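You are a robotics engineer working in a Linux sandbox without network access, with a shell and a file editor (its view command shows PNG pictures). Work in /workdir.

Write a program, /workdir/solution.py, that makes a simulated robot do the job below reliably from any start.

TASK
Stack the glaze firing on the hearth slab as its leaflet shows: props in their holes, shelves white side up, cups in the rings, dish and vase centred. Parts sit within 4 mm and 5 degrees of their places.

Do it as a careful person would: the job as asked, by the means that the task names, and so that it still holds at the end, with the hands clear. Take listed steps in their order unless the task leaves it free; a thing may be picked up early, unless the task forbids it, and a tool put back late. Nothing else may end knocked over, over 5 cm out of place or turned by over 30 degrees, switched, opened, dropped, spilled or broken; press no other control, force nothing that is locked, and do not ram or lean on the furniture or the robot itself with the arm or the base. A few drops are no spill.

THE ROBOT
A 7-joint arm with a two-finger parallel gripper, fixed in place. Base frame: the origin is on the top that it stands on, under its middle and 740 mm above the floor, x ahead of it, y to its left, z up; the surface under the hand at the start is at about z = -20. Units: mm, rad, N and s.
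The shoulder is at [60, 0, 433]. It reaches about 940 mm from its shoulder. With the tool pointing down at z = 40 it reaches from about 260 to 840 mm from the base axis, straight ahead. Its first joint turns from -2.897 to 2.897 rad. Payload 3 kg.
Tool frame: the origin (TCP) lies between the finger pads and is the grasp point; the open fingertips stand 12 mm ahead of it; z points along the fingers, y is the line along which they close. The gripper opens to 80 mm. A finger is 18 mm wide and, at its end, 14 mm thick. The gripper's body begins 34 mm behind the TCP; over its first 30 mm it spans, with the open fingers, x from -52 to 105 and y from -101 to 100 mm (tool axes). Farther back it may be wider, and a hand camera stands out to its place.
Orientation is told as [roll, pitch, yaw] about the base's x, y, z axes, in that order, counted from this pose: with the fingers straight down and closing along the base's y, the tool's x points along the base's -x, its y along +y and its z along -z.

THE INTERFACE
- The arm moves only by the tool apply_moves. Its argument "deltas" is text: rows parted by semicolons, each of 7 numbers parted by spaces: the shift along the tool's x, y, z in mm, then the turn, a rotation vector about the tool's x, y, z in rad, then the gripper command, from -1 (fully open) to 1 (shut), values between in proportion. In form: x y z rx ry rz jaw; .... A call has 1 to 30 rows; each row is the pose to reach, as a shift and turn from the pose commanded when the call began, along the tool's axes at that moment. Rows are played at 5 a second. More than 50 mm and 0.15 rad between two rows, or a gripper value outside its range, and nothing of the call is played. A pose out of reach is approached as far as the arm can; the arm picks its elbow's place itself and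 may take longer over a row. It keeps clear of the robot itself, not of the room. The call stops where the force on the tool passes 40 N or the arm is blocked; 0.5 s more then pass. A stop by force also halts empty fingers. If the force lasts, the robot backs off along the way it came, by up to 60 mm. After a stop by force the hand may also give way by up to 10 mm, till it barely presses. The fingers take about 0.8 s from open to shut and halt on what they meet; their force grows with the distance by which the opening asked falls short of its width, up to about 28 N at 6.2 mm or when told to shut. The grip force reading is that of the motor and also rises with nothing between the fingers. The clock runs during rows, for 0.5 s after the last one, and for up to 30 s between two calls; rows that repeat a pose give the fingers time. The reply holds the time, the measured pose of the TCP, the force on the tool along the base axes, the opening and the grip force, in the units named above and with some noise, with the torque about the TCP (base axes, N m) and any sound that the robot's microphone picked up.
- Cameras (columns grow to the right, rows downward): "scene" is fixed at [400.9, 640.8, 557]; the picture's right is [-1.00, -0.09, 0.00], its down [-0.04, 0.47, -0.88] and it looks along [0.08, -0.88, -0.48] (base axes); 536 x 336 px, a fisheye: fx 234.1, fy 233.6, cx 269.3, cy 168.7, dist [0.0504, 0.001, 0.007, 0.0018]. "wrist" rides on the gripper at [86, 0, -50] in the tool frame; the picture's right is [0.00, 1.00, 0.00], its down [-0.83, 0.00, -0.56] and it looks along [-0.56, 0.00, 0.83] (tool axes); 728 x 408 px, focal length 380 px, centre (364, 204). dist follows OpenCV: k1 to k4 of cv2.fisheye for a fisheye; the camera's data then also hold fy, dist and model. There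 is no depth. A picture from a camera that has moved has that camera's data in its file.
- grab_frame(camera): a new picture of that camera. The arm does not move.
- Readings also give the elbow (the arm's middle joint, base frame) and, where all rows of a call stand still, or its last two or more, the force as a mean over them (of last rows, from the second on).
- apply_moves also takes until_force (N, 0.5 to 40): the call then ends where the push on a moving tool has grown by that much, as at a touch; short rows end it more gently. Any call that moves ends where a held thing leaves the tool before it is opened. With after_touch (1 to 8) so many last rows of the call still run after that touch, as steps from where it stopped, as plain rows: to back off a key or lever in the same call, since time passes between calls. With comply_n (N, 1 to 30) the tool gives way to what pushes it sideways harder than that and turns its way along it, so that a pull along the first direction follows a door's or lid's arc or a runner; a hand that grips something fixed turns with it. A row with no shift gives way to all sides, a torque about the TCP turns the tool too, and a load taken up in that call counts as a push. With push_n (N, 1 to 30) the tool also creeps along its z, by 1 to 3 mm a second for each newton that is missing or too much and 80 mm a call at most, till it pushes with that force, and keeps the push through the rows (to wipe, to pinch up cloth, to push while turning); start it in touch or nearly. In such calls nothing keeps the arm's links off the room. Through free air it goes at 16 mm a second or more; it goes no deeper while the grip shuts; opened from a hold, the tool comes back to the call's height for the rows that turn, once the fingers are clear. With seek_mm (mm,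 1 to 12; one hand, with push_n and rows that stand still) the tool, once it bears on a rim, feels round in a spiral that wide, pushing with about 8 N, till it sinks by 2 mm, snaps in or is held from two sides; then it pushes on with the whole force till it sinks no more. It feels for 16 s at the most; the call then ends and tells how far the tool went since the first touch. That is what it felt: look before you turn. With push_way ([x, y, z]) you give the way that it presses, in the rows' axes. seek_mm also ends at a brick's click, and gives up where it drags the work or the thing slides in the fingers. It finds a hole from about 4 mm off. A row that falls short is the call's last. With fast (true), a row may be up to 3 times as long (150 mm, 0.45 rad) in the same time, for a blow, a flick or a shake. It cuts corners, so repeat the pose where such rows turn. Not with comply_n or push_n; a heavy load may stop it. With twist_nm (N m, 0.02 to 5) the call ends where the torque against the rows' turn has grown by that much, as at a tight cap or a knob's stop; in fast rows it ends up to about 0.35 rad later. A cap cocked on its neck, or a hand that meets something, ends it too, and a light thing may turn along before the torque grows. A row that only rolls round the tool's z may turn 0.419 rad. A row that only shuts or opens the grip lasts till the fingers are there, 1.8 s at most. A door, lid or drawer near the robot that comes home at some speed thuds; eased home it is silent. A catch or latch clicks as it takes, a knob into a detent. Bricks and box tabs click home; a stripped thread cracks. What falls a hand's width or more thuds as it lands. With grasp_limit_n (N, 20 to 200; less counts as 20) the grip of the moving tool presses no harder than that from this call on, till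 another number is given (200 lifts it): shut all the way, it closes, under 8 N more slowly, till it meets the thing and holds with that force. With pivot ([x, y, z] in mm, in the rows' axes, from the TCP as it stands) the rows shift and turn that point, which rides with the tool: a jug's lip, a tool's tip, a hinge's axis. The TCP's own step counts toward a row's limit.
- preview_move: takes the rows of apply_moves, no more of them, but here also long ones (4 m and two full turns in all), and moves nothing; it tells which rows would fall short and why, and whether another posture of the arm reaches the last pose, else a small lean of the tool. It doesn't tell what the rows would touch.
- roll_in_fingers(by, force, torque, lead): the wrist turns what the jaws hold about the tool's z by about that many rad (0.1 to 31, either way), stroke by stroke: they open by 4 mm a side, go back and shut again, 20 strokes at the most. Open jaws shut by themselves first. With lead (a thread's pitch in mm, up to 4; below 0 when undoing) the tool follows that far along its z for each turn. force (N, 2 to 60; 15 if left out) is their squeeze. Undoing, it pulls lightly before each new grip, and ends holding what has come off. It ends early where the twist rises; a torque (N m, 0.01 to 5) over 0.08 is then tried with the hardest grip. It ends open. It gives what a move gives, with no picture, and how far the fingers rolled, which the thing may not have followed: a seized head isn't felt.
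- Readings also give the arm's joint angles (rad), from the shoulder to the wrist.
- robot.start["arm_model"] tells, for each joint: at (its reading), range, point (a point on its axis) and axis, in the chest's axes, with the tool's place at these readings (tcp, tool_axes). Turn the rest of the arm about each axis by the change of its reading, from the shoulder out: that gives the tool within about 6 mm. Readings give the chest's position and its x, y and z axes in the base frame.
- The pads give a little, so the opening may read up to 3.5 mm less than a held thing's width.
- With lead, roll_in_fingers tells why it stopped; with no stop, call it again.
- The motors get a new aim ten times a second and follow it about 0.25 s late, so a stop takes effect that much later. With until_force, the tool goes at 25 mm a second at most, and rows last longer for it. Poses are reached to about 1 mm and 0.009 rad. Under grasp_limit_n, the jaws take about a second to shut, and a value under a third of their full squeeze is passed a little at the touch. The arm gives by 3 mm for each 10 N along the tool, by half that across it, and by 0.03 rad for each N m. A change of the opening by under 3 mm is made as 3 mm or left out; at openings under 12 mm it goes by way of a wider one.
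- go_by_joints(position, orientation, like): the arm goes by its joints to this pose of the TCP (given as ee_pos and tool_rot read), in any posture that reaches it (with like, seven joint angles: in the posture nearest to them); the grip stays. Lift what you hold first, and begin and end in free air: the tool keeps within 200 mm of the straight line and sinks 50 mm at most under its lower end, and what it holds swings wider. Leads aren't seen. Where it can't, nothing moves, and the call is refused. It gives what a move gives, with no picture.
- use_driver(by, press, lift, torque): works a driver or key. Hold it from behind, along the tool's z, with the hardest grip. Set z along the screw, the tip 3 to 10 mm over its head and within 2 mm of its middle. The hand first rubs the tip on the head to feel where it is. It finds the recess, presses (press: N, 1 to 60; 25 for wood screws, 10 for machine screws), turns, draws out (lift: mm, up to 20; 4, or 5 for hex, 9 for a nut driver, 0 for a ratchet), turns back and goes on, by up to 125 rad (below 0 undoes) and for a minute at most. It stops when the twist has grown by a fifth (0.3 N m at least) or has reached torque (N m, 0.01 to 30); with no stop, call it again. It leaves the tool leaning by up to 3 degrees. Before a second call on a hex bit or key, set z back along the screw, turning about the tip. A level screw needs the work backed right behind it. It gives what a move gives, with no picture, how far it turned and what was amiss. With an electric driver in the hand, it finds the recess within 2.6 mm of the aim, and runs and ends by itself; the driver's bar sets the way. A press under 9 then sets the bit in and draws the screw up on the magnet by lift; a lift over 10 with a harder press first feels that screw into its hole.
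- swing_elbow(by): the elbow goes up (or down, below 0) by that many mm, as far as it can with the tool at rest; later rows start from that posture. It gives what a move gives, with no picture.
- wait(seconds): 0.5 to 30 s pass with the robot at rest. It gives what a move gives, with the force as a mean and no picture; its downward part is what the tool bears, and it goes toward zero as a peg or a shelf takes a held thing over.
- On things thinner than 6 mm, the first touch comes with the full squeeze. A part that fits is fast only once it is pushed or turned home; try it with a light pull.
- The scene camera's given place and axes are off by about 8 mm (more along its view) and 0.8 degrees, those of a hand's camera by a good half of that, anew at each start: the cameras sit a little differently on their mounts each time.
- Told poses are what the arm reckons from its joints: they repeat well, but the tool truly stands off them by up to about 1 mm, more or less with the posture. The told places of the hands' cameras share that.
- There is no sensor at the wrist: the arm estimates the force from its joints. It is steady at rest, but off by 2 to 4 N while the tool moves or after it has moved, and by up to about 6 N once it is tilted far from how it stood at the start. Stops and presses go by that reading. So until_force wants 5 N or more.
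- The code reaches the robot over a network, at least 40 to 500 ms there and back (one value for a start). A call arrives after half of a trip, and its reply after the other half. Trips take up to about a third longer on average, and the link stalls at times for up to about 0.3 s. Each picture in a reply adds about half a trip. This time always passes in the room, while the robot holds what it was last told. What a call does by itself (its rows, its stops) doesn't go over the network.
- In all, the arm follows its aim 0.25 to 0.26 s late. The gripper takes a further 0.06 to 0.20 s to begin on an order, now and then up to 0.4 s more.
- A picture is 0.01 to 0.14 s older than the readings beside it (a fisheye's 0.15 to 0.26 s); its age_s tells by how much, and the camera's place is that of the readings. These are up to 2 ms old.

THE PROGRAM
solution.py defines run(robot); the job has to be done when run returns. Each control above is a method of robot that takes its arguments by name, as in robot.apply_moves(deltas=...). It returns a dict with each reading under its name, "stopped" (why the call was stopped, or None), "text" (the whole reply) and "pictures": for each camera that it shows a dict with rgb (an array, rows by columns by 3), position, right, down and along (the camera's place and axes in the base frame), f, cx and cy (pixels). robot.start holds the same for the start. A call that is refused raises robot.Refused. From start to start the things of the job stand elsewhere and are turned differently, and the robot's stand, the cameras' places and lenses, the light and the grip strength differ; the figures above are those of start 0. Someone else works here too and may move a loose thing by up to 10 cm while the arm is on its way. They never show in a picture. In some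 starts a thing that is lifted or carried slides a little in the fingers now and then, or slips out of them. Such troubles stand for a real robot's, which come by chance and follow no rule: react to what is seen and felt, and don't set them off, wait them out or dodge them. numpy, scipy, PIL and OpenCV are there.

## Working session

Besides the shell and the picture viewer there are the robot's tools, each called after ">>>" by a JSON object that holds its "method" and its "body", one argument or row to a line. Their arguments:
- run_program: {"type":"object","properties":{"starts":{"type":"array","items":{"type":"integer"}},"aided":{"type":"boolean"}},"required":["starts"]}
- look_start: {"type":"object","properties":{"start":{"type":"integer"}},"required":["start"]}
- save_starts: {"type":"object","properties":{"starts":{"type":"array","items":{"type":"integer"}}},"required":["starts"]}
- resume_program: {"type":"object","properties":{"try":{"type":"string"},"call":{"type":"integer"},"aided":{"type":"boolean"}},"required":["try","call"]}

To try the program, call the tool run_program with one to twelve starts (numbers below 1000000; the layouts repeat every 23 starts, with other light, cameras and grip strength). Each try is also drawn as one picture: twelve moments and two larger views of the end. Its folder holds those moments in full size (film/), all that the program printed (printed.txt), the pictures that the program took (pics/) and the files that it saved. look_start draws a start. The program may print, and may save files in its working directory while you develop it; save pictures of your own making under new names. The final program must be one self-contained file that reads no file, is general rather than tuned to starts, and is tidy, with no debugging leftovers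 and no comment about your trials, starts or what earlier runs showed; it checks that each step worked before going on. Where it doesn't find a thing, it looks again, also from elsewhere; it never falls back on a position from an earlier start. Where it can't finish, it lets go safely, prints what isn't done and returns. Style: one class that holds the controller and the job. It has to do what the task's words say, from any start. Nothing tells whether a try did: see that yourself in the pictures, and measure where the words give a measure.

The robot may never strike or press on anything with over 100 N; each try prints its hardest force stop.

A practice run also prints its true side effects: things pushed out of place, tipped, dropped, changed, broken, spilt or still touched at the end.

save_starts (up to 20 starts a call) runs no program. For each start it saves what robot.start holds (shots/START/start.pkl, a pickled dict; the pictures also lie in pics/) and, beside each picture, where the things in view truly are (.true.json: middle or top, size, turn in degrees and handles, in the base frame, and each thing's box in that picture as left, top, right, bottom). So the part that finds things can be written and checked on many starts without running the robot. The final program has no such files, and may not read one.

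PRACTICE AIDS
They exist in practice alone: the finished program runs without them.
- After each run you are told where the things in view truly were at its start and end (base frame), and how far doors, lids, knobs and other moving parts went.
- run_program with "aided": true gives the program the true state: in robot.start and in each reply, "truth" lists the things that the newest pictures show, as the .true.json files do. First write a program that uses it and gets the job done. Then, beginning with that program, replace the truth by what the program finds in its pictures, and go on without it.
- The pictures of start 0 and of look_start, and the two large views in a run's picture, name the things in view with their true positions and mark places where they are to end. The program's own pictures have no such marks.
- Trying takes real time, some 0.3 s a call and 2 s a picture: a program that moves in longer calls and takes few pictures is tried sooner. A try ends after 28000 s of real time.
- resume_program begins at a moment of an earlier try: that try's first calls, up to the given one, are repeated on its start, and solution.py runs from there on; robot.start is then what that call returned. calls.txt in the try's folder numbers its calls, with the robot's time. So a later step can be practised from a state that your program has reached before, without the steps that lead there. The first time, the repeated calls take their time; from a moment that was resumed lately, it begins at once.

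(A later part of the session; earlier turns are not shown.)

```bash
cd /workdir && cat src/p0_head.py src/p1_geom.py
```

```text
"""Stacks a glaze firing on the hearth slab, in the order that its leaflet shows.

The hand camera is calibrated on the slab's rings and holes, and the parts are found by
fitting their outlines to several pictures. Every grasp and set-down is planned against a
model of the arm and the bench, and is looked at again before the job goes on.

Units are mm and rad. A pose is a position and a matrix whose columns are its axes. The
board's frame has x along the board towards the shelf racks and y towards the leaflet.
"""
import contextlib
import functools
import itertools
from types import SimpleNamespace as Record

import cv2
import numpy as np
from scipy import ndimage
from scipy.spatial.transform import Rotation

UP = np.array([0.0, 0.0, 1.0])
DEG = np.pi / 180

# ---------------------------------------------------------------- geometry


def norm(v):
    return np.linalg.norm(v, axis=-1)


def unit(v):
    return v / np.maximum(norm(v), 1e-9)[..., None]


def rot(axis, angle):
    """Rotation matrices about the x, y or z axis (0, 1, 2)."""
    c, s = np.cos(angle), np.sin(angle)
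    i, j = (axis + 1) % 3, (axis + 2) % 3
    R = np.zeros(np.shape(angle) + (3, 3))
    R[..., axis, axis] = 1
    R[..., i, i], R[..., j, j], R[..., j, i], R[..., i, j] = c, c, s, -s
    return R


def turn(vector):
    return Rotation.from_rotvec(vector).as_matrix()


def turn_of(R):
    return Rotation.from_matrix(R).as_rotvec()


def frame_along(axis):
    """Axes whose z is the given direction and whose x is level."""
    z = unit(np.asarray(axis, float))
    x = unit(np.cross(UP, z)) if abs(z[2]) < 0.99999 else np.array([1.0, 0, 0])
    x = unit(x - z * (x @ z))
    return np.column_stack([x, np.cross(z, x), z])


def heading(angle):
    return np.stack([np.cos(angle), np.sin(angle), np.zeros(np.shape(angle))], -1)


def tilt_of(axis):
    return np.arccos(np.clip(axis[..., 2], -1, 1))


def body(kind, pos, R, **more):
    return Record(kind=kind, pos=np.array(pos, float), R=np.array(R, float), **more)


def to_world(frame, points):
    return np.asarray(points, float) @ frame.R.T + frame.pos


def to_local(frame, points):
    return (np.asarray(points, float) - frame.pos) @ frame.R


def carried(frame, thing):
    """A thing given in a frame's axes, in the axes that this frame is given in."""
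    return body(thing.kind, to_world(frame, thing.pos), frame.R @ thing.R)


def relative(frame, thing):
    return body(thing.kind, to_local(frame, thing.pos), frame.R.T @ thing.R)


def shifted(pose, by):
    return body(pose.kind, pose.pos + by, pose.R)


def backed(tool, by):
    return shifted(tool, -by * tool.R[..., 2])


def inverse(pose, kind):
    return body(kind, -pose.pos @ pose.R, pose.R.T)


# ---------------------------------------------------------------- the kit and its bench

TABLE_Z, BOARD_Z, HOLDER_Z, SLAB_Z = -20.0, -8.0, -2.0, 17.0
SLAB_CORNERS = np.array([(100, 105, 0), (-100, 105, 0), (-100, -95, 0), (100, -95, 0)], float)
PEG, BARE_FOOT = 4.0, 9.0
HOLE_RADIUS, RING_RADIUS = 7.0, 22.1
SHELF_FLAT, COAT_FLAT, SHELF_HALF, SHELF_HOLE = 79.7, 76.5, 5.07, 6.3
HOLES = 64.0 * heading(np.radians([90, 210, 330]))
RINGS = 46.0 * heading(np.radians([30, 150, 270]))
RACK_X, RACK_YS, RACK_TILT = 285.0, (48.0, 133.0), 80 * DEG


def prop_profile(length):
    return [(0, 0), (3.5, 0), (6, PEG), (13.5, PEG), (13.5, length - PEG), (6, length - PEG),
            (3.5, length), (0, length)]


def centred(profile):
    profile = np.array(profile, float)
    return profile - [0, profile[:, 1].max() / 2]


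# The round parts as (radius, height) from the middle of the foot over the rim, about their middle.
PROFILES = {
    "tall": centred(prop_profile(78)),
    "short": centred(prop_profile(53)),
    "cup": centred([(0, 0), (15.5, 0), (19.4, BARE_FOOT), (21.2, 13.3), (22.4, 39.4), (21.2, 41), (18.7, 41),
                    (17.5, 39.4), (17, 30)]),
    "dish": centred([(0, 0), (18.3, 0), (27.0, 12), (28.7, 29.4), (25.5, 30), (24.1, 29.2), (23, 20)]),
    "vase": centred([(0, 0), (18.2, 0), (27.1, 18.5), (26.5, 40.7), (15.3, 65.5), (17.4, 81.3), (14, 82),
                     (12.4, 81.3), (11.5, 72)]),
}
RIMS = {"tall": (3, 4), "short": (3, 4), "cup": (1, 2, 7), "dish": (5,), "vase": (7,)}
PROPS = ("tall", "short")
HALF = {kind: profile[:, 1].max() for kind, profile in PROFILES.items()}
COUNTS = {"tall": 3, "short": 3, "cup": 3, "dish": 1, "vase": 1, "shelf": 2}


def radius_at(kind, height):
    """The outer radius of a round part at a height along its axis."""
    profile = PROFILES[kind]
    wall = profile[1:np.argmax(profile[:, 1]) + 1]
    return np.interp(height, wall[:, 1] + 1e-6 * np.arange(len(wall)), wall[:, 0])


def block(frame, low, high, name="furniture"):
    low, high = np.array(low, float), np.array(high, float)
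    return body("block", to_world(frame, (low + high) / 2), frame.R, half=(high - low) / 2, name=name)


def furniture(board, slab):
    """The slab and all that stands fixed on and beside the bench, as blocks."""
    leaflet = body("frame", to_world(board, [0, 186, TABLE_Z]), board.R @ rot(0, -30 * DEG))
    return [
        block(board, [-456, -252, -200], [1200, 420, TABLE_Z], "table"),
        block(board, [-400, -160, -60], [400, 160, BOARD_Z], "board"),
        block(board, [165, -150, -60], [375, -30, HOLDER_Z], "holder"),
        block(slab, SLAB_CORNERS[2] - 80 * UP, SLAB_CORNERS[0], "slab"),
        *[block(board, [RACK_X - 50, y - 33, -60], [RACK_X + 50, y + 6, 22], "rack") for y in RACK_YS],
        block(leaflet, [-435, 0, 0], [435, 30, 308], "leaflet"),
        block(board, [498, -190, -60], [700, 0, 8], "boxes"),
        block(board, [500, 45, -60], [700, 180, 58], "feeder"),
        block(board, [520, 180, -60], [1200, 420, 130], "twine"),
        block(board, [-1500, -300, -200], [-520, 1200, 400], "workbench"),
    ]


def distance(thing, points):
    """The signed distance from points to a block, a shelf or a round part."""
    p = to_local(thing, points)
    if thing.kind == "block":
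        d = np.abs(p) - thing.half
        return norm(np.maximum(d, 0)) + np.minimum(d.max(-1), 0)
    x, y, z = np.abs(p[..., 0]), np.abs(p[..., 1]), p[..., 2]
    if thing.kind == "shelf":
        out, over = np.maximum(x, 0.5 * x + 0.866 * y) - SHELF_FLAT, np.abs(z) - SHELF_HALF
    elif thing.kind in PROPS:
        peg = np.hypot(np.maximum(np.hypot(x, y) - 4, 0), np.maximum(np.abs(z) - HALF[thing.kind], 0))
        out, over = np.hypot(x, y) - 13.5, np.abs(z) - HALF[thing.kind] + PEG
        return np.minimum(peg, np.hypot(np.maximum(out, 0), np.maximum(over, 0))
                          + np.minimum(np.maximum(out, over), 0))
    else:
        out, over = np.hypot(x, y) - radius_at(thing.kind, z), np.abs(z) - HALF[thing.kind]
    return np.hypot(np.maximum(out, 0), np.maximum(over, 0)) + np.minimum(np.maximum(out, over), 0)


def skin(thing):
    """Points that cover a part's surface."""
    if thing.kind == "shelf":
        corners = SHELF_FLAT / 0.866 * heading((30 + 60 * np.arange(7)) * DEG)
        rim = np.concatenate([np.linspace(a, b, 7)[:-1] for a, b in zip(corners, corners[1:])])
        local = np.concatenate([rim + SHELF_HALF * UP, rim - SHELF_HALF * UP, rim[::2] * 0.65, rim[::6] * 0.3])
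    else:
        half = HALF[thing.kind] - (PEG if thing.kind in PROPS else 0)
        circle = heading(np.arange(12) * 30 * DEG)
        heights = np.linspace(0.01 - half, half - 0.01, int(half / 8) + 2)
        local = np.concatenate([circle * radius_at(thing.kind, h) + h * UP for h in heights]
                               + [np.outer([-1, 1], UP) * HALF[thing.kind]])
    return to_world(thing, local)


# ---------------------------------------------------------------- the arm

SHOULDER = np.array([60.0, 0.0, 433.0])
UPPER_ARM, FOREARM, WRIST = np.array([[82.5, 0, 316], [-82.5, 0, 384], [-88, 0, 207]])
JOINT_LOW = np.array([-2.0, -1.2, -2.8, 0.16, -2.8, -0.52, -3.58])
JOINT_HIGH = np.array([2.8, 1.67, 2.8, 2.9, 2.8, 3.05, 2.02])
STRETCHED = 0.56
TOOL_DOWN = np.diag([-1.0, 1.0, -1.0])
CAMERA_AT = np.array([86.0, 0.0, -50.0])
CAMERA_AXES = rot(1, -34.25 * DEG) @ rot(2, 90 * DEG)


def balls(xs, ys, zs, radius):
    return [(x, y, z, radius) for x in xs for y in ys for z in zs]


# Balls (x, y, z, radius) that cover the links, each in its own frame, and the hand in the tool's.
LINK_BALLS = [np.array(link, float) for link in (
    balls([0], [0, 55], [0], 57) + [(-40, 25, -50, 58), (-82, 0, -100, 58), (-82, 0, -190, 60)],
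    [(0, -55, 0, 57), (-40, -25, 45, 58), (-82, 0, 100, 58)],
    [(0, 0, -220, 58), (0, 25, -180, 52), (0, 70, -130, 40), (0, 85, -70, 42), (0, 75, 0, 57)],
    [(0, 0, 0, 54), (-45, 0, 0, 52), (-88, 0, -35, 52), (-88, 0, 10, 50)])]
HAND_BALLS = np.array(
    balls([-9, 9], np.linspace(-91, 91, 14), [-44], 10) + balls([-12, 12], np.linspace(-87, 87, 10), [-60], 14)
    + balls([-13, 13], np.linspace(-86, 86, 8), [-79], 16) + balls([0], [55, 75, 94], [-99], 12)
    + [(0, 0, -108, 36), (0, 0, -138, 48)] + balls([-24, 24], [-52, -78], [-123], 23)
    + balls([-40], [-7, 7], [-55, -76], 15) + [(95, 0, -63, 21), (70, 0, -78, 10), (48, 0, -88, 10)], float)
FINGER_BALLS = np.array([(x, y, z, 3) for x in (-6.5, 0, 6.5) for y, z in (
    (3, 9), (11, 9), (3, -2), (13, 1), (16, -6), (20, -14), (23, -22), (23, -31), (5, -14))], float)


def chain(q):
    """The frames (origin, axes) of the upper arm, forearm, forearm's end, wrist and tool."""
    R3 = rot(2, q[..., 0]) @ rot(1, q[..., 1]) @ rot(2, q[..., 2])
    R4 = R3 @ rot(1, q[..., 3])
    R5 = R4 @ rot(2, q[..., 4])
    R6 = R5 @ rot(1, q[..., 5])
    elbow = SHOULDER + R3 @ UPPER_ARM
    wrist = elbow + R4 @ FOREARM
    return (elbow, R3), (elbow, R4), (wrist, R5), (wrist, R6), (wrist + R6 @ WRIST, R6 @ rot(2, q[..., 6]))


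def tool_at(q):
    return body("tool", *chain(q)[-1])


def postures(tool):
    """The arm's postures that give a pose of the tool, one for each of many angles of the last joint."""
    q7 = np.linspace(JOINT_LOW[6], JOINT_HIGH[6], 140)
    R6 = tool.R @ rot(2, -q7)
    span = tool.pos - R6 @ WRIST - SHOULDER
    upper, fore = norm(UPPER_ARM), norm(FOREARM)
    bend = (norm(span) ** 2 - upper ** 2 - fore ** 2) / (2 * upper * fore)
    q4 = np.arccos(np.clip(bend, -1, 1)) + np.arctan2(82.5, 316) + np.arctan2(82.5, 384)
    in4, in6 = rot(1, -q4) @ UPPER_ARM + FOREARM, np.einsum("nji,nj->ni", R6, span)
    sine = -in6[:, 1] / in4[:, 0]
    ok = (np.abs(bend) < 1) & (np.abs(sine) < 1)
    q7, R6, q4, in4, in6, sine = (a[ok] for a in (q7, R6, q4, in4, in6, sine))
    found = []
    for q5 in (np.arcsin(sine), np.pi - np.arcsin(sine)):
        q6 = np.arctan2(in4[:, 0] * np.cos(q5), in4[:, 2]) - np.arctan2(in6[:, 0], in6[:, 2])
        R3 = R6 @ rot(1, -q6) @ rot(2, -q5) @ rot(1, -q4)
        q1, q3 = np.arctan2(R3[:, 1, 2], R3[:, 0, 2]), np.arctan2(R3[:, 2, 1], -R3[:, 2, 0])
        q2 = tilt_of(R3[:, :, 2])
        found += [np.c_[q1, q2, q3, q4, q5, q6, q7], np.c_[q1 + np.pi, -q2, q3 + np.pi, q4, q5, q6, q7]]
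    middle = (JOINT_LOW + JOINT_HIGH) / 2
    q = (np.vstack(found) - middle + np.pi) % (2 * np.pi) - np.pi + middle
    return q[within_limits(q) & (np.abs(q[:, 2]) < 1.9)]


def within_limits(q):
    return ((q > JOINT_LOW) & (q < JOINT_HIGH)).all(-1)


def follow(q, tool):
    """The posture that the least joint motion from q gives for a nearby pose, or None."""
    for _ in range(25):
        (elbow, R3), (_, R4), (wrist, R5), _, (tcp, R) = chain(q)
        miss = np.r_[tool.pos - tcp, 200 * turn_of(tool.R @ R.T)]
        if norm(miss) < 0.05:
            return q if within_limits(q) else None
        axes = np.array([UP, heading(q[0] + np.pi / 2), R3[:, 2], R3[:, 1], R4[:, 2], R5[:, 1], R[:, 2]])
        pivots = np.array([SHOULDER, SHOULDER, SHOULDER, elbow, wrist, wrist, tcp])
        J = np.hstack([np.cross(axes, tcp - pivots), 200 * axes]).T
        step = J.T @ np.linalg.solve(J @ J.T + 4 * np.eye(6), miss)
        q = q + step * min(1, 0.15 / np.abs(step).max())
    return None


def hand_balls(opening, load=None):
    """The balls of the hand and its fingers, with the surface of a load given in the tool's axes."""
    finger = FINGER_BALLS + [0, opening / 2, 0, 0]
    parts = [HAND_BALLS, finger, finger * [1, -1, 1, 1]]
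    if load is not None:
        parts.append(np.pad(skin(load), ((0, 0), (0, 1))))
    return np.vstack(parts)


def gap(pos, R, cover, obstacles):
    """For each of many poses, how far its balls keep from the obstacles (60 mm at the most)."""
    points = pos[..., None, :] + cover[:, :3] @ np.swapaxes(R, -1, -2)
    shape = points.shape[:-2]
    points = points.reshape(-1, len(cover), 3)
    middles = points.mean(1)
    extent = (norm(cover[:, :3] - cover[:, :3].mean(0)) + cover[:, 3]).max()
    least = np.full(len(points), 60.0)
    for thing in obstacles:
        near = distance(thing, middles) - extent < least
        if near.any():
            least[near] = np.minimum(least[near], (distance(thing, points[near]) - cover[:, 3]).min(1))
    return least.reshape(shape)


def arm_gap(q, obstacles):
    return np.min([gap(o, R, cover, obstacles) for (o, R), cover in zip(chain(q), LINK_BALLS)], 0)


def told_tool(picture):
    """The tool's pose that goes with a hand camera's told place."""
    R = Rotation.from_matrix(np.column_stack([picture["right"], picture["down"], picture["along"]])).as_matrix()
    R = R @ CAMERA_AXES.T
    return body("tool", picture["position"] - R @ CAMERA_AT, R)
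```

```bash
cd /workdir && cat src/p4_ctrl.py src/p5_run.py
```

```text
# ---------------------------------------------------------------- the controller and the job

# The leaflet's steps: the kind of part, its tier, the places on that tier and their height over the slab.
CENTRE = np.zeros((1, 3))
LEAFLET = [("tall", 0, HOLES, 35.0), ("cup", 0, RINGS, 20.5), ("shelf", 0, CENTRE, 75.0),
           ("short", 1, HOLES, 102.5), ("dish", 1, CENTRE, 95.0), ("shelf", 1, CENTRE, 130.0),
           ("vase", 2, CENTRE, 176.0)]
NAMES = {"tall": "tall prop", "short": "short prop"}

# Views in the board's frame: a target, the way to look, the distance and the axis that lies across the picture.
SLAB_VIEWS = [((0, 0, 17), (-0.6, -0.2, -1), 260, 1), ((0, 0, 17), (0, -0.6, -1), 220, 0),
              ((0, 0, 17), (0.6, 0, -1), 240, 1), ((0, 0, 17), (0, 0.5, -1), 200, 0)]
BENCH_VIEWS = ([((x, 45, 0), (0, 0.3, -1), 360, 0) for x in (-340, -120, 100, 370)]
               + [((340, -80, 0), (-0.3, 0, -1), 330, 1), ((230, 30, 0), (0.7, 0, -1), 320, 1)]
               + [((x, -115, 0), (0, 0.1, -1), 360, 0) for x in (340, 130, -100, -330)]
               + [((x, -35, 0), (0, -0.35, -1), 360, 0) for x in (-330, -100, 130, 340)])
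NOOK_VIEWS = ([((400, y, 0), (-0.35, 0, -1), 330, 1) for y in (-100, 100)]
              + [((x, 110, 0), (0.45, 0, -1), 330, 1) for x in (260, 60, -140, -340)]
              + [((x, -40, 0), (-0.5, 0, -1), 380, 1) for x in (-400, -200, 0, 200)])
SAFE_Z, PARTS_TOP, MOVES, SETBACKS = 350.0, 85.0, 40, 14


class Setback(Exception):
    """A step did not work; the job goes on after a fresh look at the spot named."""

    def __init__(self, why, spot=None):
        super().__init__(why)
        self.spot = spot


class Stuck(Exception):
    """The job cannot go on."""


class KilnStacker:
    def __init__(self, robot):
        self.robot = robot
        self.opening, self.load, self.held_width = 80.0, None, 0.0
        self.board = self.slab = self.reference = None
        self.mount = np.zeros(7)
        self.parts = []
        self.steps = [Record(kind=kind, tier=tier, spot=spot, height=height, part=None)
                      for kind, tier, spots, height in LEAFLET for spot in spots]
        self.note(robot.start)
        self.camera_drift = told_tool(robot.start["pictures"]["wrist"]).pos - self.tool.pos

    # ------------------------------------------------------------ what is known

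    def note(self, reply):
        self.q = np.array(reply["joint angles"], float)
        self.tool = body("tool", reply["ee_pos"], Rotation.from_euler("xyz", reply["tool_rot"]).as_matrix() @ TOOL_DOWN)
        self.width, self.stopped = reply["gripper_width"], reply.get("stopped")

    def placed(self):
        return [step.part for step in self.steps if step.part]

    def fixed(self):
        return furniture(self.board, self.slab) + self.placed()

    def obstacles(self, but=None):
        return [thing for thing in self.fixed() + self.parts if thing is not but]

    def cover(self):
        return hand_balls(self.width, self.load)

    def ceiling(self):
        """The space in which loose parts may stand."""
        return block(self.board, [-480, -260, -60], [500, 180, PARTS_TOP])

    def support(self, tier):
        return ([self.slab] + [step.part for step in self.steps if step.kind == "shelf"])[tier]

    def goal_of(self, step):
        support = self.support(step.tier)
        R = rot(2, np.arctan2(support.R[1, 0], support.R[0, 0]))
        return body(step.kind, [*(support.pos + R @ step.spot)[:2], SLAB_Z + step.height], R)

    def open_steps(self):
        """The places of the first of the leaflet's steps that is not done."""
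        undone = [step for step in self.steps if not step.part]
        return [step for step in undone if (step.kind, step.tier) == (undone[0].kind, undone[0].tier)]

    def top_steps(self):
        """The steps that are done and not covered by a shelf."""
        done = [step for step in self.steps if step.part]
        covered = [step.tier for step in done if step.kind == "shelf"]
        return [step for step in done if step.tier not in covered or (step.kind, step.tier) == ("shelf", covered[-1])]

    def missing(self):
        known = [part.kind for part in self.placed() + self.parts]
        return {kind: count - known.count(kind) for kind, count in COUNTS.items() if count > known.count(kind)}

    # ------------------------------------------------------------ moving

    def moved(self, reply):
        """Takes in a motion's reply, and tells of a load that has left the fingers."""
        self.note(reply)
        if self.load and self.width < self.held_width - 6:
            kind, self.load = self.load.kind, None
            raise Setback(f"the {NAMES.get(kind, kind)} slipped out of the fingers", self.tool.pos * [1, 1, 0])

    def play(self, rows, **options):
        """Plays rows of a pose and an opening."""
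        text = []
        for pose, opening in rows:
            step = relative(self.tool, pose)
            text.append(" ".join(f"{value:.4f}" for value in (*step.pos, *turn_of(step.R), 1 - opening / 40)))
        self.opening = rows[-1][1]
        self.moved(self.robot.apply_moves(deltas=";".join(text), **options))

    def glide(self, *poses, step=20.0, **options):
        """Moves the tool through poses along straight lines; False if it was stopped."""
        rows, last = [], self.tool
        for pose in poses:
            twist = turn_of(last.R.T @ pose.R)
            count = int(max(norm(pose.pos - last.pos) / step, norm(twist) / 0.08)) + 1
            rows += [(body("tool", last.pos + share * (pose.pos - last.pos), last.R @ turn(share * twist)),
                      self.opening) for share in np.linspace(0, 1, count + 1)[1:]]
            last = pose
        for first in range(0, len(rows), 30):
            self.play(rows[first:first + 30], **options)
            if self.stopped:
                return False
        return True

    def set_fingers(self, *openings):
        self.play([(self.tool, float(np.clip(opening, 0, 80))) for opening in openings])

    def swing(self, goal, depth=0):
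        """One straight motion of the joints, in halves where the arm would not go it at once."""
        tools = tool_at(np.linspace(self.q, goal, 9))
        straight = np.linspace(tools.pos[0], tools.pos[-1], 9)
        if norm(tools.pos - straight).max() < 120 and tools.pos[:, 2].min() > straight[:, 2].min() - 35:
            try:
                orientation = Rotation.from_matrix(tools.R[-1] @ TOOL_DOWN).as_euler("xyz")
                self.moved(self.robot.go_by_joints(position=tools.pos[-1].tolist(), orientation=orientation.tolist(),
                                                   like=goal.tolist()))
                return not self.stopped and np.abs(self.q - goal).max() < 0.35
            except self.robot.Refused:
                if depth > 2:
                    return self.glide(*[body("tool", p, R) for p, R in zip(tools.pos[1:], tools.R[1:])])
        return self.swing((self.q + goal) / 2, depth + 1) and self.swing(goal, depth + 1)

    def travel(self, goal):
        """Goes to a posture by a way that keeps clear of everything known; False if it doesn't get there."""
        if np.abs(goal - self.q).max() < 0.02:
            return True
        way = route(self.q, goal, self.cover(), self.obstacles(), self.ceiling())
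        return way is not None and all(self.swing(q) for q in way)

    def rise(self):
        """Lifts the hand over the parts, if that is free."""
        up = shifted(self.tool, np.linspace(0, 1, 6)[:, None] * np.clip(220 - self.tool.pos[2], 0, 120) * UP)
        room = gap(up.pos, up.R, self.cover(), self.obstacles())
        if room.min() >= min(room[0] - 1, 8) and norm(up.pos[-1] - up.pos[0]) > 5:
            self.glide(body("tool", up.pos[-1], up.R), until_force=15)

    # ------------------------------------------------------------ looking

    def picture(self, told=None):
        if told is None:
            self.moved(self.robot.wait(seconds=0.5))
            told = self.robot.grab_frame(camera="wrist")["pictures"]["wrist"]
        return develop(Record(rgb=told["rgb"], tool=shifted(told_tool(told), -self.camera_drift), width=self.width,
                              f=told["f"], centre=np.array([told["cx"], told["cy"]]) - 0.5))

    def look_from(self, spots):
        """Pictures of places, each given in the board's frame by a target, a direction and a distance."""
        if self.opening < 75:
            self.set_fingers(80)
        views = []
        for target, direction, reach, wide in spots:
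            options = viewpoints(to_world(self.board, target), self.board.R @ direction, reach,
                                 None if wide is None else self.board.R[:, wide], self.q, self.cover(),
                                 self.obstacles() + [self.ceiling()])
            if any(self.travel(q) for q in options[:3]):
                views.append(self.picture())
        return views

    def look_round(self, spot, reach=290):
        """Pictures of a spot from three sides."""
        directions = 0.5 * heading(np.arctan2(spot[1], spot[0]) + np.radians([-85, 0, 85])) - UP
        return self.look_from([(to_local(self.board, spot), d @ self.board.R, reach, None) for d in directions])

    def find_slab(self):
        """Looks round from a safe height till the slab shows."""
        found = spot_slab(self.picture(self.robot.start["pictures"]["wrist"]), self.mount)
        self.glide(shifted(self.tool, max(SAFE_Z - self.tool.pos[2], 0) * UP), step=40)
        first = last = np.arctan2(self.tool.pos[1], self.tool.pos[0])
        yaw = 0.0
        for radius, aside in itertools.product((400, 520), np.radians([0, 35, -35, 70, -70, 110, -110])):
            if found:
                break
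            bearing = np.clip(first + aside, -1.6, 2.4)
            shares = np.linspace(0, 1, int(abs(bearing - last) / 0.3) + 2)[1:]
            self.glide(*[body("tool", radius * heading(last + share * (bearing - last)) + SAFE_Z * UP,
                              rot(2, yaw + share * (bearing - yaw)) @ TOOL_DOWN) for share in shares], step=45)
            last = yaw = bearing
            found = spot_slab(self.picture(), self.mount)
        if not found:
            raise Stuck("the hearth slab is nowhere in sight")
        self.slab, self.board = found, body("board", found.pos * [1, 1, 0], found.R)

    def calibrate(self):
        """Measures the camera's mount on the slab; gives the pictures taken, which show the whole bench."""
        for _ in range(3):
            self.parts = racked_shelves(self.board)
            close = self.look_from(SLAB_VIEWS)
            slab = next(filter(None, (spot_slab(view, self.mount) for view in close[::-1])), self.slab)
            rough = fit(slab, close, self.mount, [], (10, 10, 0.05, 0.001, 0.001, 0.003), (12, 8, 5, 3),
                        mount_slack=(8, 8, 10, 0.003, 0.003, 0.003, 0.3))
            self.slab, self.board = rough.thing, body("board", rough.thing.pos * [1, 1, 0], rough.thing.R)
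            views = self.look_from(BENCH_VIEWS)
            fine = fit(rough.thing, close + views, rough.mount, self.parts, (10, 10, 0.05, 0.001, 0.001, 0.03),
                       (6, 4, 2.5, 1.5, 1), mount_slack=(8, 8, 10, 0.012, 0.012, 0.012, 2))
            if fine.share > 0.7:
                self.slab, self.mount, self.parts = fine.thing, fine.mount, []
                self.board = body("board", self.slab.pos * [1, 1, 0], self.slab.R)
                self.reference = slab_shade(close, self.mount, self.slab)
                return views
        raise Stuck("the camera could not be calibrated on the slab")

    def match(self, thing, views, slack, axes=np.eye(3), others=()):
        """A known thing's fit to pictures, within a slack about its known pose."""
        others = [other for other in self.obstacles(thing) if (other.kind, thing.kind) != ("block", "slab")
                  or other.name != "slab"] + list(others)
        return fit(thing, views, self.mount, others, slack, (4, 2.5, 1.5), axes)

    def check_slab(self, views):
        """Follows the slab, if it has been shifted."""
        if any(step.tier for step in self.top_steps()) or any(step.kind == "shelf" for step in self.top_steps()):
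            return
        result = self.match(self.slab, views, (3, 3, 0.05, 0.001, 0.001, 0.02))
        if result.count > 150 and result.share < 0.6:
            fits = [self.match(slab, views, (6, 6, 0.05, 0.001, 0.001, 0.04), others=())
                    for slab in filter(None, (spot_slab(view, self.mount) for view in views))]
            result = max([result] + fits, key=lambda entry: entry.share)
        if result.count > 150 and result.share > 0.6 and pose_error(result.thing, self.slab)[0] > 1.2:
            self.slab = result.thing

    def remeasure(self, part, views):
        """A known part as pictures show it now: as it was if they show too little of it, None if it has gone."""
        others = self.obstacles(part)
        if part.kind == "shelf":
            result = fit_shelf([part], views, self.mount, others)
        else:
            result = best_fit([part], views, self.mount, others, part.kind)
        if result.count < 50:
            return part
        if result.share < 0.55:
            return None
        if len(result.edges) < 2:
            return part if pose_error(result.thing, part)[0] < 6 else None
        return measured(result, others)

    def take_stock(self, views):
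        """Brings what is known of the slab, the stack and the loose parts up to date with new pictures."""
        self.check_slab(views)
        unsure = []
        for step in self.top_steps()[::-1]:
            step.part, unsure = None, unsure + [step.part]
        self.parts += unsure
        for part in list(self.parts):
            now = self.remeasure(part, views)
            self.parts = [other for other in self.parts if other is not part] + ([now] if now else [])
        if "shelf" in self.missing():
            self.parts += find_shelves(views, self.mount, self.obstacles(), self.reference, self.board,
                                       self.missing()["shelf"])
        if set(self.missing()) - {"shelf"}:
            self.parts += find_parts(views, self.mount, self.obstacles(), self.reference,
                                     search_places(self.board, self.obstacles()), self.missing())
        for step in self.steps:
            if not step.part and self.support(step.tier):
                step.part = next((part for part in self.parts if in_place(part, self.goal_of(step))), None)
                self.parts = [part for part in self.parts if part is not step.part]

    def search(self, views):
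        """Takes stock, and looks again from elsewhere for parts that are missing or were poorly seen."""
        self.take_stock(views)
        for spots in (NOOK_VIEWS, BENCH_VIEWS) if len(views) > 6 else (BENCH_VIEWS, NOOK_VIEWS):
            if self.missing():
                self.take_stock(self.look_from(spots))
        for spot in [part.pos for part in self.parts if not part.sure]:
            if any(not part.sure and norm(part.pos - spot) < 20 for part in self.parts):
                self.take_stock(self.look_round(spot))

    # ------------------------------------------------------------ handling

    def sighted_shift(self, part):
        """How far a part that is about to be taken lies from where it is expected; None if it isn't there."""
        result = self.match(part, [self.picture()], (1, 1, 0.6, 0.01, 0.01, 0.01))
        shift = result.thing.pos - part.pos
        if result.count < 15:
            return np.zeros(3)
        return shift if result.share > 0.45 and norm(shift) < 4 else None

    def take(self, move):
        """Grasps a part and lifts it off its place."""
        stand, part, name = move.take, move.part, NAMES.get(move.part.kind, move.part.kind)
        self.set_fingers(stand.opening)
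        if not self.travel(stand.q_back):
            raise Setback(f"the arm did not get to the {name}", part.pos)
        shift = self.sighted_shift(part)
        if shift is None:
            raise Setback(f"the {name} is not where it was", part.pos)
        tool = shifted(stand.tool, shift * (part.kind != "shelf"))
        if not self.glide(backed(tool, STAND_OFF - 10), tool, step=6, until_force=14):
            trouble = f"the hand met something on its way to the {name}"
        elif self.sighted_shift(part) is None:
            trouble = f"the {name} is not between the fingers"
        else:
            self.set_fingers(*np.arange(stand.opening - 4, move.grip.width, -4) if stand.opening > 30 + move.grip.width else [], 0)
            trouble = None if -5 < self.width - move.grip.width < 3 else f"the fingers did not close well on the {name}"
        if trouble:
            self.set_fingers(stand.opening)
            self.glide(backed(tool, STAND_OFF))
            raise Setback(trouble, part.pos)
        self.parts = [other for other in self.parts if other is not part]
        self.load, self.held_width = relative(self.tool, shifted(stand.part, tool.pos - stand.tool.pos)), self.width
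        self.glide(shifted(tool, 0.2 * stand.lift), step=4)
        self.glide(shifted(tool, stand.lift), step=14)

    def check_load(self, view):
        """Measures how the load sits in the fingers, where it may have slid."""
        result = fit_held(carried(view.tool, self.load), view, self.mount, self.obstacles())
        self.load = relative(view.tool, result.thing)

    def stack_shift(self, view):
        """How far the top of the stack seems to stand off its known place; None if it isn't there."""
        things = [step.part for step in self.top_steps()]
        things += [] if any(thing.kind == "shelf" for thing in things) else [self.slab]
        load = [carried(view.tool, self.load)]
        fits = [self.match(thing, [view], (1, 1, 0.3, 0.002, 0.002, 0.003), others=load) for thing in things]
        seen = [(result, result.thing.pos - thing.pos) for result, thing in zip(fits, things) if result.count >= 30]
        if sum(result.count for result, _ in seen) > 80 and max(result.share for result, _ in seen) < 0.35:
            return None
        weights = [result.met.sum() * (result.share > 0.6) * (norm(shift) < 3) for result, shift in seen]
        return sum((w * shift for w, (_, shift) in zip(weights, seen)), np.zeros(3)) * [1, 1, 0] / (sum(weights) + 15)

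    def lower(self, stand, onto_stack):
        """Brings the load down on its place, by sight and then by touch; tells what kept it from there, or None."""
        if not self.travel(stand.q_up):
            return "way"
        for height in (norm(stand.lift), 9.0):
            view = self.picture()
            self.check_load(view)
            shift = self.stack_shift(view) if onto_stack else np.zeros(3)
            if shift is None:
                self.glide(shifted(stand.tool, stand.lift))
                return "stack"
            tool = carried(shifted(stand.part, shift), inverse(self.load, "tool"))
            if height > 9 and (norm(tool.pos - stand.tool.pos) > 7 or norm(turn_of(tool.R @ stand.tool.R.T)) > 0.1):
                return "grip"
            way = unit(stand.lift)
            if height > 9:
                free = self.glide(shifted(tool, 0.8 * stand.lift), shifted(tool, 9 * way), step=6, until_force=12)
            else:
                self.glide(shifted(tool, 7 * way), shifted(tool, -way), step=1.5, until_force=8)
                free = (self.tool.pos - tool.pos) @ way < 2.4
            if not free:
                self.glide(shifted(tool, stand.lift), step=10)
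                return "touch"
        return None

    def release(self, opening):
        """Opens the fingers, slowly where the load sinks with them, and backs away."""
        steps = np.arange(self.width + 3.5, opening - 2, 3.5) if self.load.kind == "shelf" else []
        self.load = None
        self.set_fingers(*steps, opening)
        tool = self.tool
        self.glide(backed(tool, 20), step=8)
        self.glide(backed(tool, STAND_OFF))

    def put(self, move, onto_stack):
        """Sets the load at its goal; where that fails, back where it came from."""
        stand, name = move.put, NAMES.get(move.part.kind, move.part.kind)
        for _ in range(4):
            trouble = self.lower(stand, onto_stack)
            if not trouble:
                return self.release(stand.opening)
            grip = Record(tool=inverse(self.load, "tool"), width=move.grip.width)
            stand = trouble != "stack" and plan_put(move.goal, grip, self.q, self.obstacles())
            if not stand:
                break
        places = [move.part] if move.part.kind == "shelf" else [move.part] + [
            pose for poses in resting_places(move.part.kind, self.board, self.obstacles()) for pose in poses]
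        for place in places:
            grip = Record(tool=inverse(self.load, "tool"), width=move.grip.width)
            stand = move.take if place.kind == "shelf" else plan_put(place, grip, self.q, self.obstacles())
            if stand and not self.lower(stand, False):
                self.release(stand.opening)
                self.parts.append(body(place.kind, place.pos, place.R, sure=False))
                raise Setback(f"the {name} would not go to its place", move.goal.pos)
        raise Stuck(f"there is no way to set the {name} down")

    def confirm(self, step):
        """Whether one picture shows a part in its place, and its neighbours still in theirs."""
        view, goal = self.picture(), step.part
        result = self.match(goal, [view], (2.5, 2.5, 0.5, 0.012, 0.012, 0.001))
        shift, tilt = pose_error(result.thing, goal)
        if result.count < 30 or result.share < 0.6 or shift > 2.0 or tilt > 2.5 * DEG:
            return False
        step.part = body(goal.kind, [*result.thing.pos[:2], goal.pos[2]], goal.R, sure=True)
        fits = [(self.match(other.part, [view], (1.5, 1.5, 0.5, 0.01, 0.01, 0.005)), other.part)
                for other in self.top_steps() if other is not step]
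        return all(result.count < 40 or (result.share > 0.45 and pose_error(result.thing, part)[0] < 2.5)
                   for result, part in fits)

    def let_go(self):
        """Lowers what the hand still holds till it touches, and leaves it there."""
        self.glide(shifted(self.tool, -300 * UP), step=5, until_force=8)
        self.release(self.width + 20)

    # ------------------------------------------------------------ the job

    def inspect_stack(self):
        top = max([SLAB_Z] + [part.pos[2] for part in self.placed()])
        self.search(self.look_round(np.r_[self.slab.pos[:2], top], 270))

    def advance(self):
        """Makes one move toward the next of the leaflet's steps."""
        steps = self.open_steps()
        goals = [self.goal_of(step) for step in steps]
        move = choose_move(goals, self.parts, self.fixed(), self.board, self.q)
        if not move:
            name = NAMES.get(steps[0].kind, steps[0].kind)
            spot = next((part.pos for part in self.parts if part.kind == steps[0].kind), None)
            raise Setback(f"there is no way to bring a {name} to its place", spot)
        step = next((step for step, goal in zip(steps, goals) if goal is move.goal), None)
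        self.take(move)
        self.put(move, step is not None)
        part = body(move.goal.kind, move.goal.pos, move.goal.R, sure=False)
        if not step:
            self.parts.append(part)
            return self.search(self.look_round(part.pos))
        step.part = part
        following = self.open_steps()
        if part.kind == "shelf" or not following or following[0].kind == "shelf" or not self.confirm(step):
            self.inspect_stack()

    def stack(self):
        self.find_slab()
        self.search(self.calibrate())
        setbacks, doubt = 0, None
        for _ in range(MOVES):
            try:
                if doubt:
                    self.rise()
                    self.search(self.look_from(BENCH_VIEWS) if doubt.spot is None else self.look_round(doubt.spot, 320))
                    doubt = None
                if not self.open_steps():
                    return
                self.advance()
            except Setback as setback:
                print(f"Looking again: {setback}.")
                setbacks, doubt = setbacks + 1, setback
                if setbacks > SETBACKS:
                    break
        raise Stuck("too many tries went wrong")

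    def run(self):
        try:
            self.stack()
            print("The firing is stacked.")
        except (Stuck, self.robot.Refused) as reason:
            undone = [NAMES.get(step.kind, step.kind) for step in self.steps if not step.part]
            print(f"Stopped: {reason}. Not in place: {', '.join(undone)}.")
            with contextlib.suppress(Setback, self.robot.Refused):
                if self.load:
                    self.let_go()


def run(robot):
    KilnStacker(robot).run()
```

```bash
cd /workdir && cat src/p2_vision.py
```

```text
# ---------------------------------------------------------------- seeing

STEP, LINE, RIM = 0, 1, 2


def camera_of(view, mount):
    """A picture's camera, with the mount's error: a shift, a turn and a change of focal length."""
    return body("camera", to_world(view.tool, CAMERA_AT + mount[:3]), view.tool.R @ CAMERA_AXES @ turn(mount[3:6]),
                f=view.f + mount[6], centre=view.centre)


def project(camera, points):
    p = to_local(camera, points)
    return np.where(p[..., 2:] > 15, p[..., :2] / np.maximum(p[..., 2:], 15) * camera.f + camera.centre, -1e4)


def in_frame(camera, pixels, border=2):
    return (np.abs(pixels - camera.centre) < camera.centre - border).all(-1)


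def sample(image, pixels):
    pixels = pixels.astype(np.float32)
    return cv2.remap(image, pixels[..., 0], pixels[..., 1], cv2.INTER_LINEAR, borderMode=cv2.BORDER_REPLICATE)


def fingers(view):
    """The fingers as they stood in a picture, as blocks."""
    half = view.width / 2
    return [block(view.tool, [-x, min(a, b), low], [x, max(a, b), high], "finger")
            for x, thick, low, high in ((10, 16, -8, 13), (11, 22, -20, 3), (12, 28, -40, -10))
            for a, b in ((half - 1.5, half + thick), (1.5 - half, -half - thick))]


def prisms(thing):
    """A thing as convex pieces: pairs of parallel faces, given by normals, middles and half gaps."""
    if thing.kind == "block":
        return [(np.eye(3), np.zeros(3), thing.half)]
    if thing.kind == "shelf":
        return [(np.vstack([heading(np.arange(3) * 60 * DEG), UP]), np.zeros(4), np.r_[[SHELF_FLAT] * 3, SHELF_HALF])]
    half = HALF[thing.kind]
    pieces = {"tall": [(4 - half, half - 4, 13.5), (-half, half, 5)], "cup": [(-half, half, 22)],
              "short": [(4 - half, half - 4, 13.5), (-half, half, 5)], "dish": [(-half, half, 28.5)],
              "vase": [(-half, 12, 27), (12, half, 18)]}[thing.kind]
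    normals = np.vstack([heading(np.arange(4) * 45 * DEG), UP])
    return [(normals, np.r_[np.zeros(4), (low + high) / 2], np.r_[[radius] * 4, (high - low) / 2])
            for low, high, radius in pieces]


def first_hit(origin, rays, things, grow=0.0):
    """How many lengths each ray goes before it meets one of the things, and which that is (-1: none)."""
    lengths, which = np.full(rays.shape[:-1], np.inf), np.full(rays.shape[:-1], -1)
    for index, thing in enumerate(things):
        more = grow if thing.kind != "block" or thing.name == "finger" else 0
        for normals, middles, halves in prisms(thing):
            slope = np.moveaxis(rays @ (thing.R @ normals.T), -1, 0) + 1e-9
            shape = (-1,) + (1,) * (rays.ndim - 1)
            centre = (middles - normals @ to_local(thing, origin)).reshape(shape) / slope
            spread = (halves + more).reshape(shape) / np.abs(slope)
            enter, leave = (centre - spread).max(0), (centre + spread).min(0)
            hit = (enter < leave) & (enter > 0) & (enter < lengths)
            lengths[hit], which[hit] = enter[hit], index
    return lengths, which


def in_sight(view, camera, points, others, grow=1.5):
    rays = points - camera.pos
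    lengths, _ = first_hit(camera.pos, rays, others + fingers(view), grow)
    return in_frame(camera, project(camera, points)) & (lengths > 1 - 1.5 / norm(rays))


def circle(centre, radius, count):
    """Points on a level circle and its directions there."""
    angles = np.arange(count) * 2 * np.pi / count
    return centre + radius * heading(angles), heading(angles + np.pi / 2)


def segment(a, b, count):
    return a + np.linspace(0.06, 0.94, count)[:, None] * (b - a), np.tile(unit(b - a), (count, 1))


def slab_marks():
    return ([(*circle(centre, RING_RADIUS, 28), LINE) for centre in RINGS]
            + [(*circle(centre, HOLE_RADIUS, 14), STEP) for centre in HOLES]
            + [(*segment(a, b, 14), STEP) for a, b in zip(SLAB_CORNERS, np.roll(SLAB_CORNERS, 1, 0))])


def shelf_marks(eye):
    marks, top = [], SHELF_HALF * UP
    for angle in np.arange(6) * 60 * DEG:
        a, b = heading(angle + np.array([-30, 30]) * DEG) / 0.866
        faces_eye, next_faces_eye = heading(angle + np.array([0, 60]) * DEG) @ eye > SHELF_FLAT
        for face in (top, -top):
            if faces_eye != ((eye - face) @ face > 0):
                marks.append((*segment(SHELF_FLAT * a + face, SHELF_FLAT * b + face, 18), STEP))
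        if eye[2] > SHELF_HALF:
            marks.append((*segment(COAT_FLAT * a + top, COAT_FLAT * b + top, 12), STEP))
        if faces_eye != next_faces_eye:
            marks.append((*segment(SHELF_FLAT * b - 0.7 * top, SHELF_FLAT * b + 0.7 * top, 4), STEP))
    if abs(eye[2]) > 0.25 * norm(eye):
        marks += [(*circle(hole + np.sign(eye[2]) * top, SHELF_HOLE, 12), STEP) for hole in HOLES]
    return marks


@functools.lru_cache(None)
def section(kind):
    """A round part's cross-section, less a thin skin, at four cells a mm."""
    half = np.vstack([PROFILES[kind], [0, PROFILES[kind][-1, 1]]])
    corners = (np.vstack([half, half[::-1] * [-1, 1]]) + 50) * 4
    return cv2.erode(cv2.fillPoly(np.zeros((400, 400), np.uint8), [corners.round().astype(np.int32)], 1), np.ones((3, 3)))


def inside(kind, points):
    cells = np.clip((np.stack([points[..., 2], norm(points[..., :2])]) + 50) * 4 + 0.5, 0, 399).astype(int)
    return section(kind)[cells[0], cells[1]] > 0


def round_marks(kind, eye):
    """The contour of a round part as seen from a point, and its rims."""
    profile, bearing, away = PROFILES[kind], np.arctan2(eye[1], eye[0]), max(np.hypot(*eye[:2]), 1e-3)
    normals = unit(np.diff(profile, axis=0))[:, ::-1] * [1, -1]
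    swing = normals[:, 0] * away
    bias = normals[:, 1] * (eye[2] - profile[:-1, 1]) - normals[:, 0] * profile[:-1, 0]
    marks = []
    for j in np.flatnonzero(np.abs(bias) < np.abs(swing)):
        count = int(norm(profile[j + 1] - profile[j]) / 3.2)
        for angle in bearing + np.array([1, -1]) * np.arccos(-bias[j] / swing[j]):
            marks.append(segment(*(profile[j:j + 2, :1] * heading(angle) + profile[j:j + 2, 1:] * UP), count))
    for j in range(1, len(profile) - 1):
        points, directions = circle(profile[j, 1] * UP, profile[j, 0], int(profile[j, 0] * 2.2))
        front = np.cos(np.arctan2(points[:, 1], points[:, 0]) - bearing)[:, None] * swing[j - 1:j + 1] > -bias[j - 1:j + 1]
        keep = front.any(1) if j in RIMS[kind] else front[:, 0] != front[:, 1]
        marks.append((points[keep], directions[keep]))
    points, directions = (np.vstack(column) for column in zip(*marks))
    steps = unit(eye - points)[:, None] * np.arange(1.5, 80, 1.5)[:, None]
    shown = ~inside(kind, points[:, None] + steps).any(1)
    inner = inside(kind, points[:, None] - steps).any(1)
    return [(points[shown & ~inner], directions[shown & ~inner], STEP), (points[shown & inner], directions[shown & inner], RIM)]


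def outline(thing, camera):
    """The edges that a camera should see of a thing: points and directions in its axes, and their types."""
    eye = to_local(thing, camera.pos)
    marks = {"slab": slab_marks, "shelf": lambda: shelf_marks(eye)}.get(thing.kind, lambda: round_marks(thing.kind, eye))()
    points, directions, types = zip(*marks)
    return np.vstack(points), np.vstack(directions), np.repeat(types, [len(p) for p in points])


def find_edges(view, camera, thing, others, reach):
    """Looks across a thing's expected edges, so many mm to both sides, for the edges in a picture."""
    points, directions, types = outline(thing, camera)
    world = to_world(thing, points)
    seen = in_sight(view, camera, world, others)
    if seen.sum() < 6:
        return None
    points, world, types = points[seen], world[seen], types[seen]
    pixels = project(camera, world)
    along = unit(project(camera, world + 0.1 * directions[seen] @ thing.R.T) - pixels)
    across = along[:, ::-1] * [1, -1]
    scale = camera.f / np.median(to_local(camera, world)[:, 2])
    span = max(reach * scale, 2.0)
    offsets = np.arange(-np.ceil(span) - 2, np.ceil(span) + 2.1, 0.5)
    line = pixels[:, None] + offsets[:, None] * across[:, None]
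    profile = np.mean([sample(view.tone, line + side * along[:, None]) for side in (-1.3, 0, 1.3)], 0)
    step = norm(profile[:, 6:-2] - profile[:, 2:-6])
    grey = profile[..., 0]
    dip = 0.6 * np.minimum(grey[:, :-8], grey[:, 8:]) + 0.2 * (grey[:, :-8] + grey[:, 8:]) - grey[:, 4:-4]
    response = np.where((types == LINE)[:, None], dip, step)
    offsets = offsets[4:-4]
    peaks = (response[:, 1:-1] >= response[:, :-2]) & (response[:, 1:-1] > response[:, 2:])
    merit = peaks * np.sqrt(np.maximum(response[:, 1:-1], 0)) * np.exp(-0.7 * (offsets[1:-1] / span) ** 2)
    best, rows = merit.argmax(1) + 1, np.arange(len(points))
    before, peak, after = (response[rows, best + k] for k in (-1, 0, 1))
    offset = offsets[best] + 0.25 * np.clip((after - before) / np.maximum(2 * peak - before - after, 1e-6), -1, 1)
    return Record(view=view, points=points, across=across, pixels=pixels + offset[:, None] * across, scale=scale,
                  weight=np.clip(peak / view.grain - 2.5, 0, 2.5) / 2.5 * (merit.max(1) > 0), types=types)


def fit(thing, views, mount, others, slack, reaches, axes=np.eye(3), mount_slack=None):
    """Moves a thing, and the camera's mount if it is given slack, till its edges lie on those seen.

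    `slack` tells how far it may shift along and turn about each of `axes`. The result holds the
    thing, the mount, how many edge points were in sight and the share of them that was met.
    """
    slack = np.array(slack if mount_slack is None else [*slack, *mount_slack], float)

    def apply(x):
        x = x * slack
        moved = body(thing.kind, thing.pos + axes @ x[:3], turn(axes @ x[3:6]) @ thing.R)
        return moved, mount if mount_slack is None else mount + x[6:]

    def misses(x, found):
        moved, mounted = apply(x)
        return np.concatenate([((project(camera_of(e.view, mounted), to_world(moved, e.points)) - e.pixels)
                                * e.across).sum(1) for e in found])

    x, met, found = np.zeros(len(slack)), np.zeros(0), []
    for reach in reaches:
        moved, mounted = apply(x)
        found = [find_edges(view, camera_of(view, mounted), moved, others, reach) for view in views]
        found = [edges for edges in found if edges]
        if not found:
            break
        weight = np.concatenate([edges.weight for edges in found])
        scale = np.concatenate([np.full(len(edges.points), edges.scale) for edges in found])
        miss = misses(x, found)
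        J = np.array([misses(x + 1e-3 * e, found) - miss for e in np.eye(len(x))]).T / 1e-3
        change = np.zeros(len(x))
        for soft in (0.6, 0.4, 0.25, 0.2, 0.2):
            width = np.maximum(soft * reach * scale, 0.6)
            w = weight / (1 + ((miss + J @ change) / width) ** 2) ** 2 / (1 + width ** 2)
            change = -np.linalg.solve(J.T @ (J * w[:, None]) + np.eye(len(x)), J.T @ (w * miss) + x)
        x += change
        met = weight * (np.abs(miss + J @ change) < np.maximum(0.6 * scale, 1.0))
    moved, mounted = apply(x)
    return Record(thing=moved, mount=mounted, count=len(met), share=met.mean() if len(met) else 0.0, edges=found,
                  met=met)


def develop(view):
    """Adds a picture's tones (lightness and two colour differences) and the grain of their steps."""
    rgb = np.sqrt(cv2.GaussianBlur(view.rgb.astype(np.float32), (0, 0), 0.6) + 4)
    view.tone = rgb @ np.array([[1 / 3, 1 / 3, 1 / 3], [0.9, 0, -0.9], [-0.45, 0.9, -0.45]], np.float32).T
    view.grain = max(np.percentile(norm(view.tone[::3, 2:] - view.tone[::3, :-2]), 35), 0.03)
    return view


def spot_slab(view, mount):
    """The slab's pose as its rings and holes show in one picture, or None."""
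    camera, pitch = camera_of(view, mount), 2.0
    grey = view.tone[..., 0] ** 2
    dark = np.minimum(1 - grey / cv2.morphologyEx(grey, cv2.MORPH_CLOSE, np.ones((25, 25))), 0.25)
    ticks = np.arange(-300, 301) * pitch
    middle = camera.pos + 200 * camera.R[:, 2]
    plane = np.stack(np.broadcast_arrays(middle[0] + ticks, middle[1] + ticks[:, None], SLAB_Z), -1)
    plan = sample(cv2.GaussianBlur(dark, (0, 0), 1), project(camera, plane)) * in_sight(view, camera, plane, [], 5)
    plan = cv2.GaussianBlur(plan, (0, 0), 0.8) + 0.01 * np.random.default_rng(0).random(plan.shape, np.float32)
    patch = plane[262:339, 262:339] - plane[300, 300]
    best = (0.4, None, None)
    for yaw in np.arange(0, 120, 4) * DEG:
        p = (patch @ rot(2, yaw))[..., None, :]
        marks = (0.6 * np.exp(-((norm(p - RINGS) - RING_RADIUS) / 3.5) ** 2) + (norm(p - HOLES) < 7.5)).sum(-1)
        _, score, _, (column, row) = cv2.minMaxLoc(cv2.matchTemplate(plan, marks.astype(np.float32), cv2.TM_CCOEFF_NORMED))
        best = max(best, (score, plane[row + 38, column + 38], yaw), key=lambda entry: entry[0])
    if best[1] is None:
        return None
    fits = [fit(body("slab", best[1], rot(2, best[2] + third * 120 * DEG)), [view], mount, [],
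                (10, 10, 15, 0.02, 0.02, 0.1), (5, 3, 2, 1.5)) for third in range(3)]
    found = max(fits, key=lambda f: f.met.sum())
    if found.share < 0.5 or found.count < 90:
        return None
    yaw = np.arctan2(found.thing.R[1, 0], found.thing.R[0, 0])
    return body("slab", [*found.thing.pos[:2], SLAB_Z], rot(2, yaw))
```

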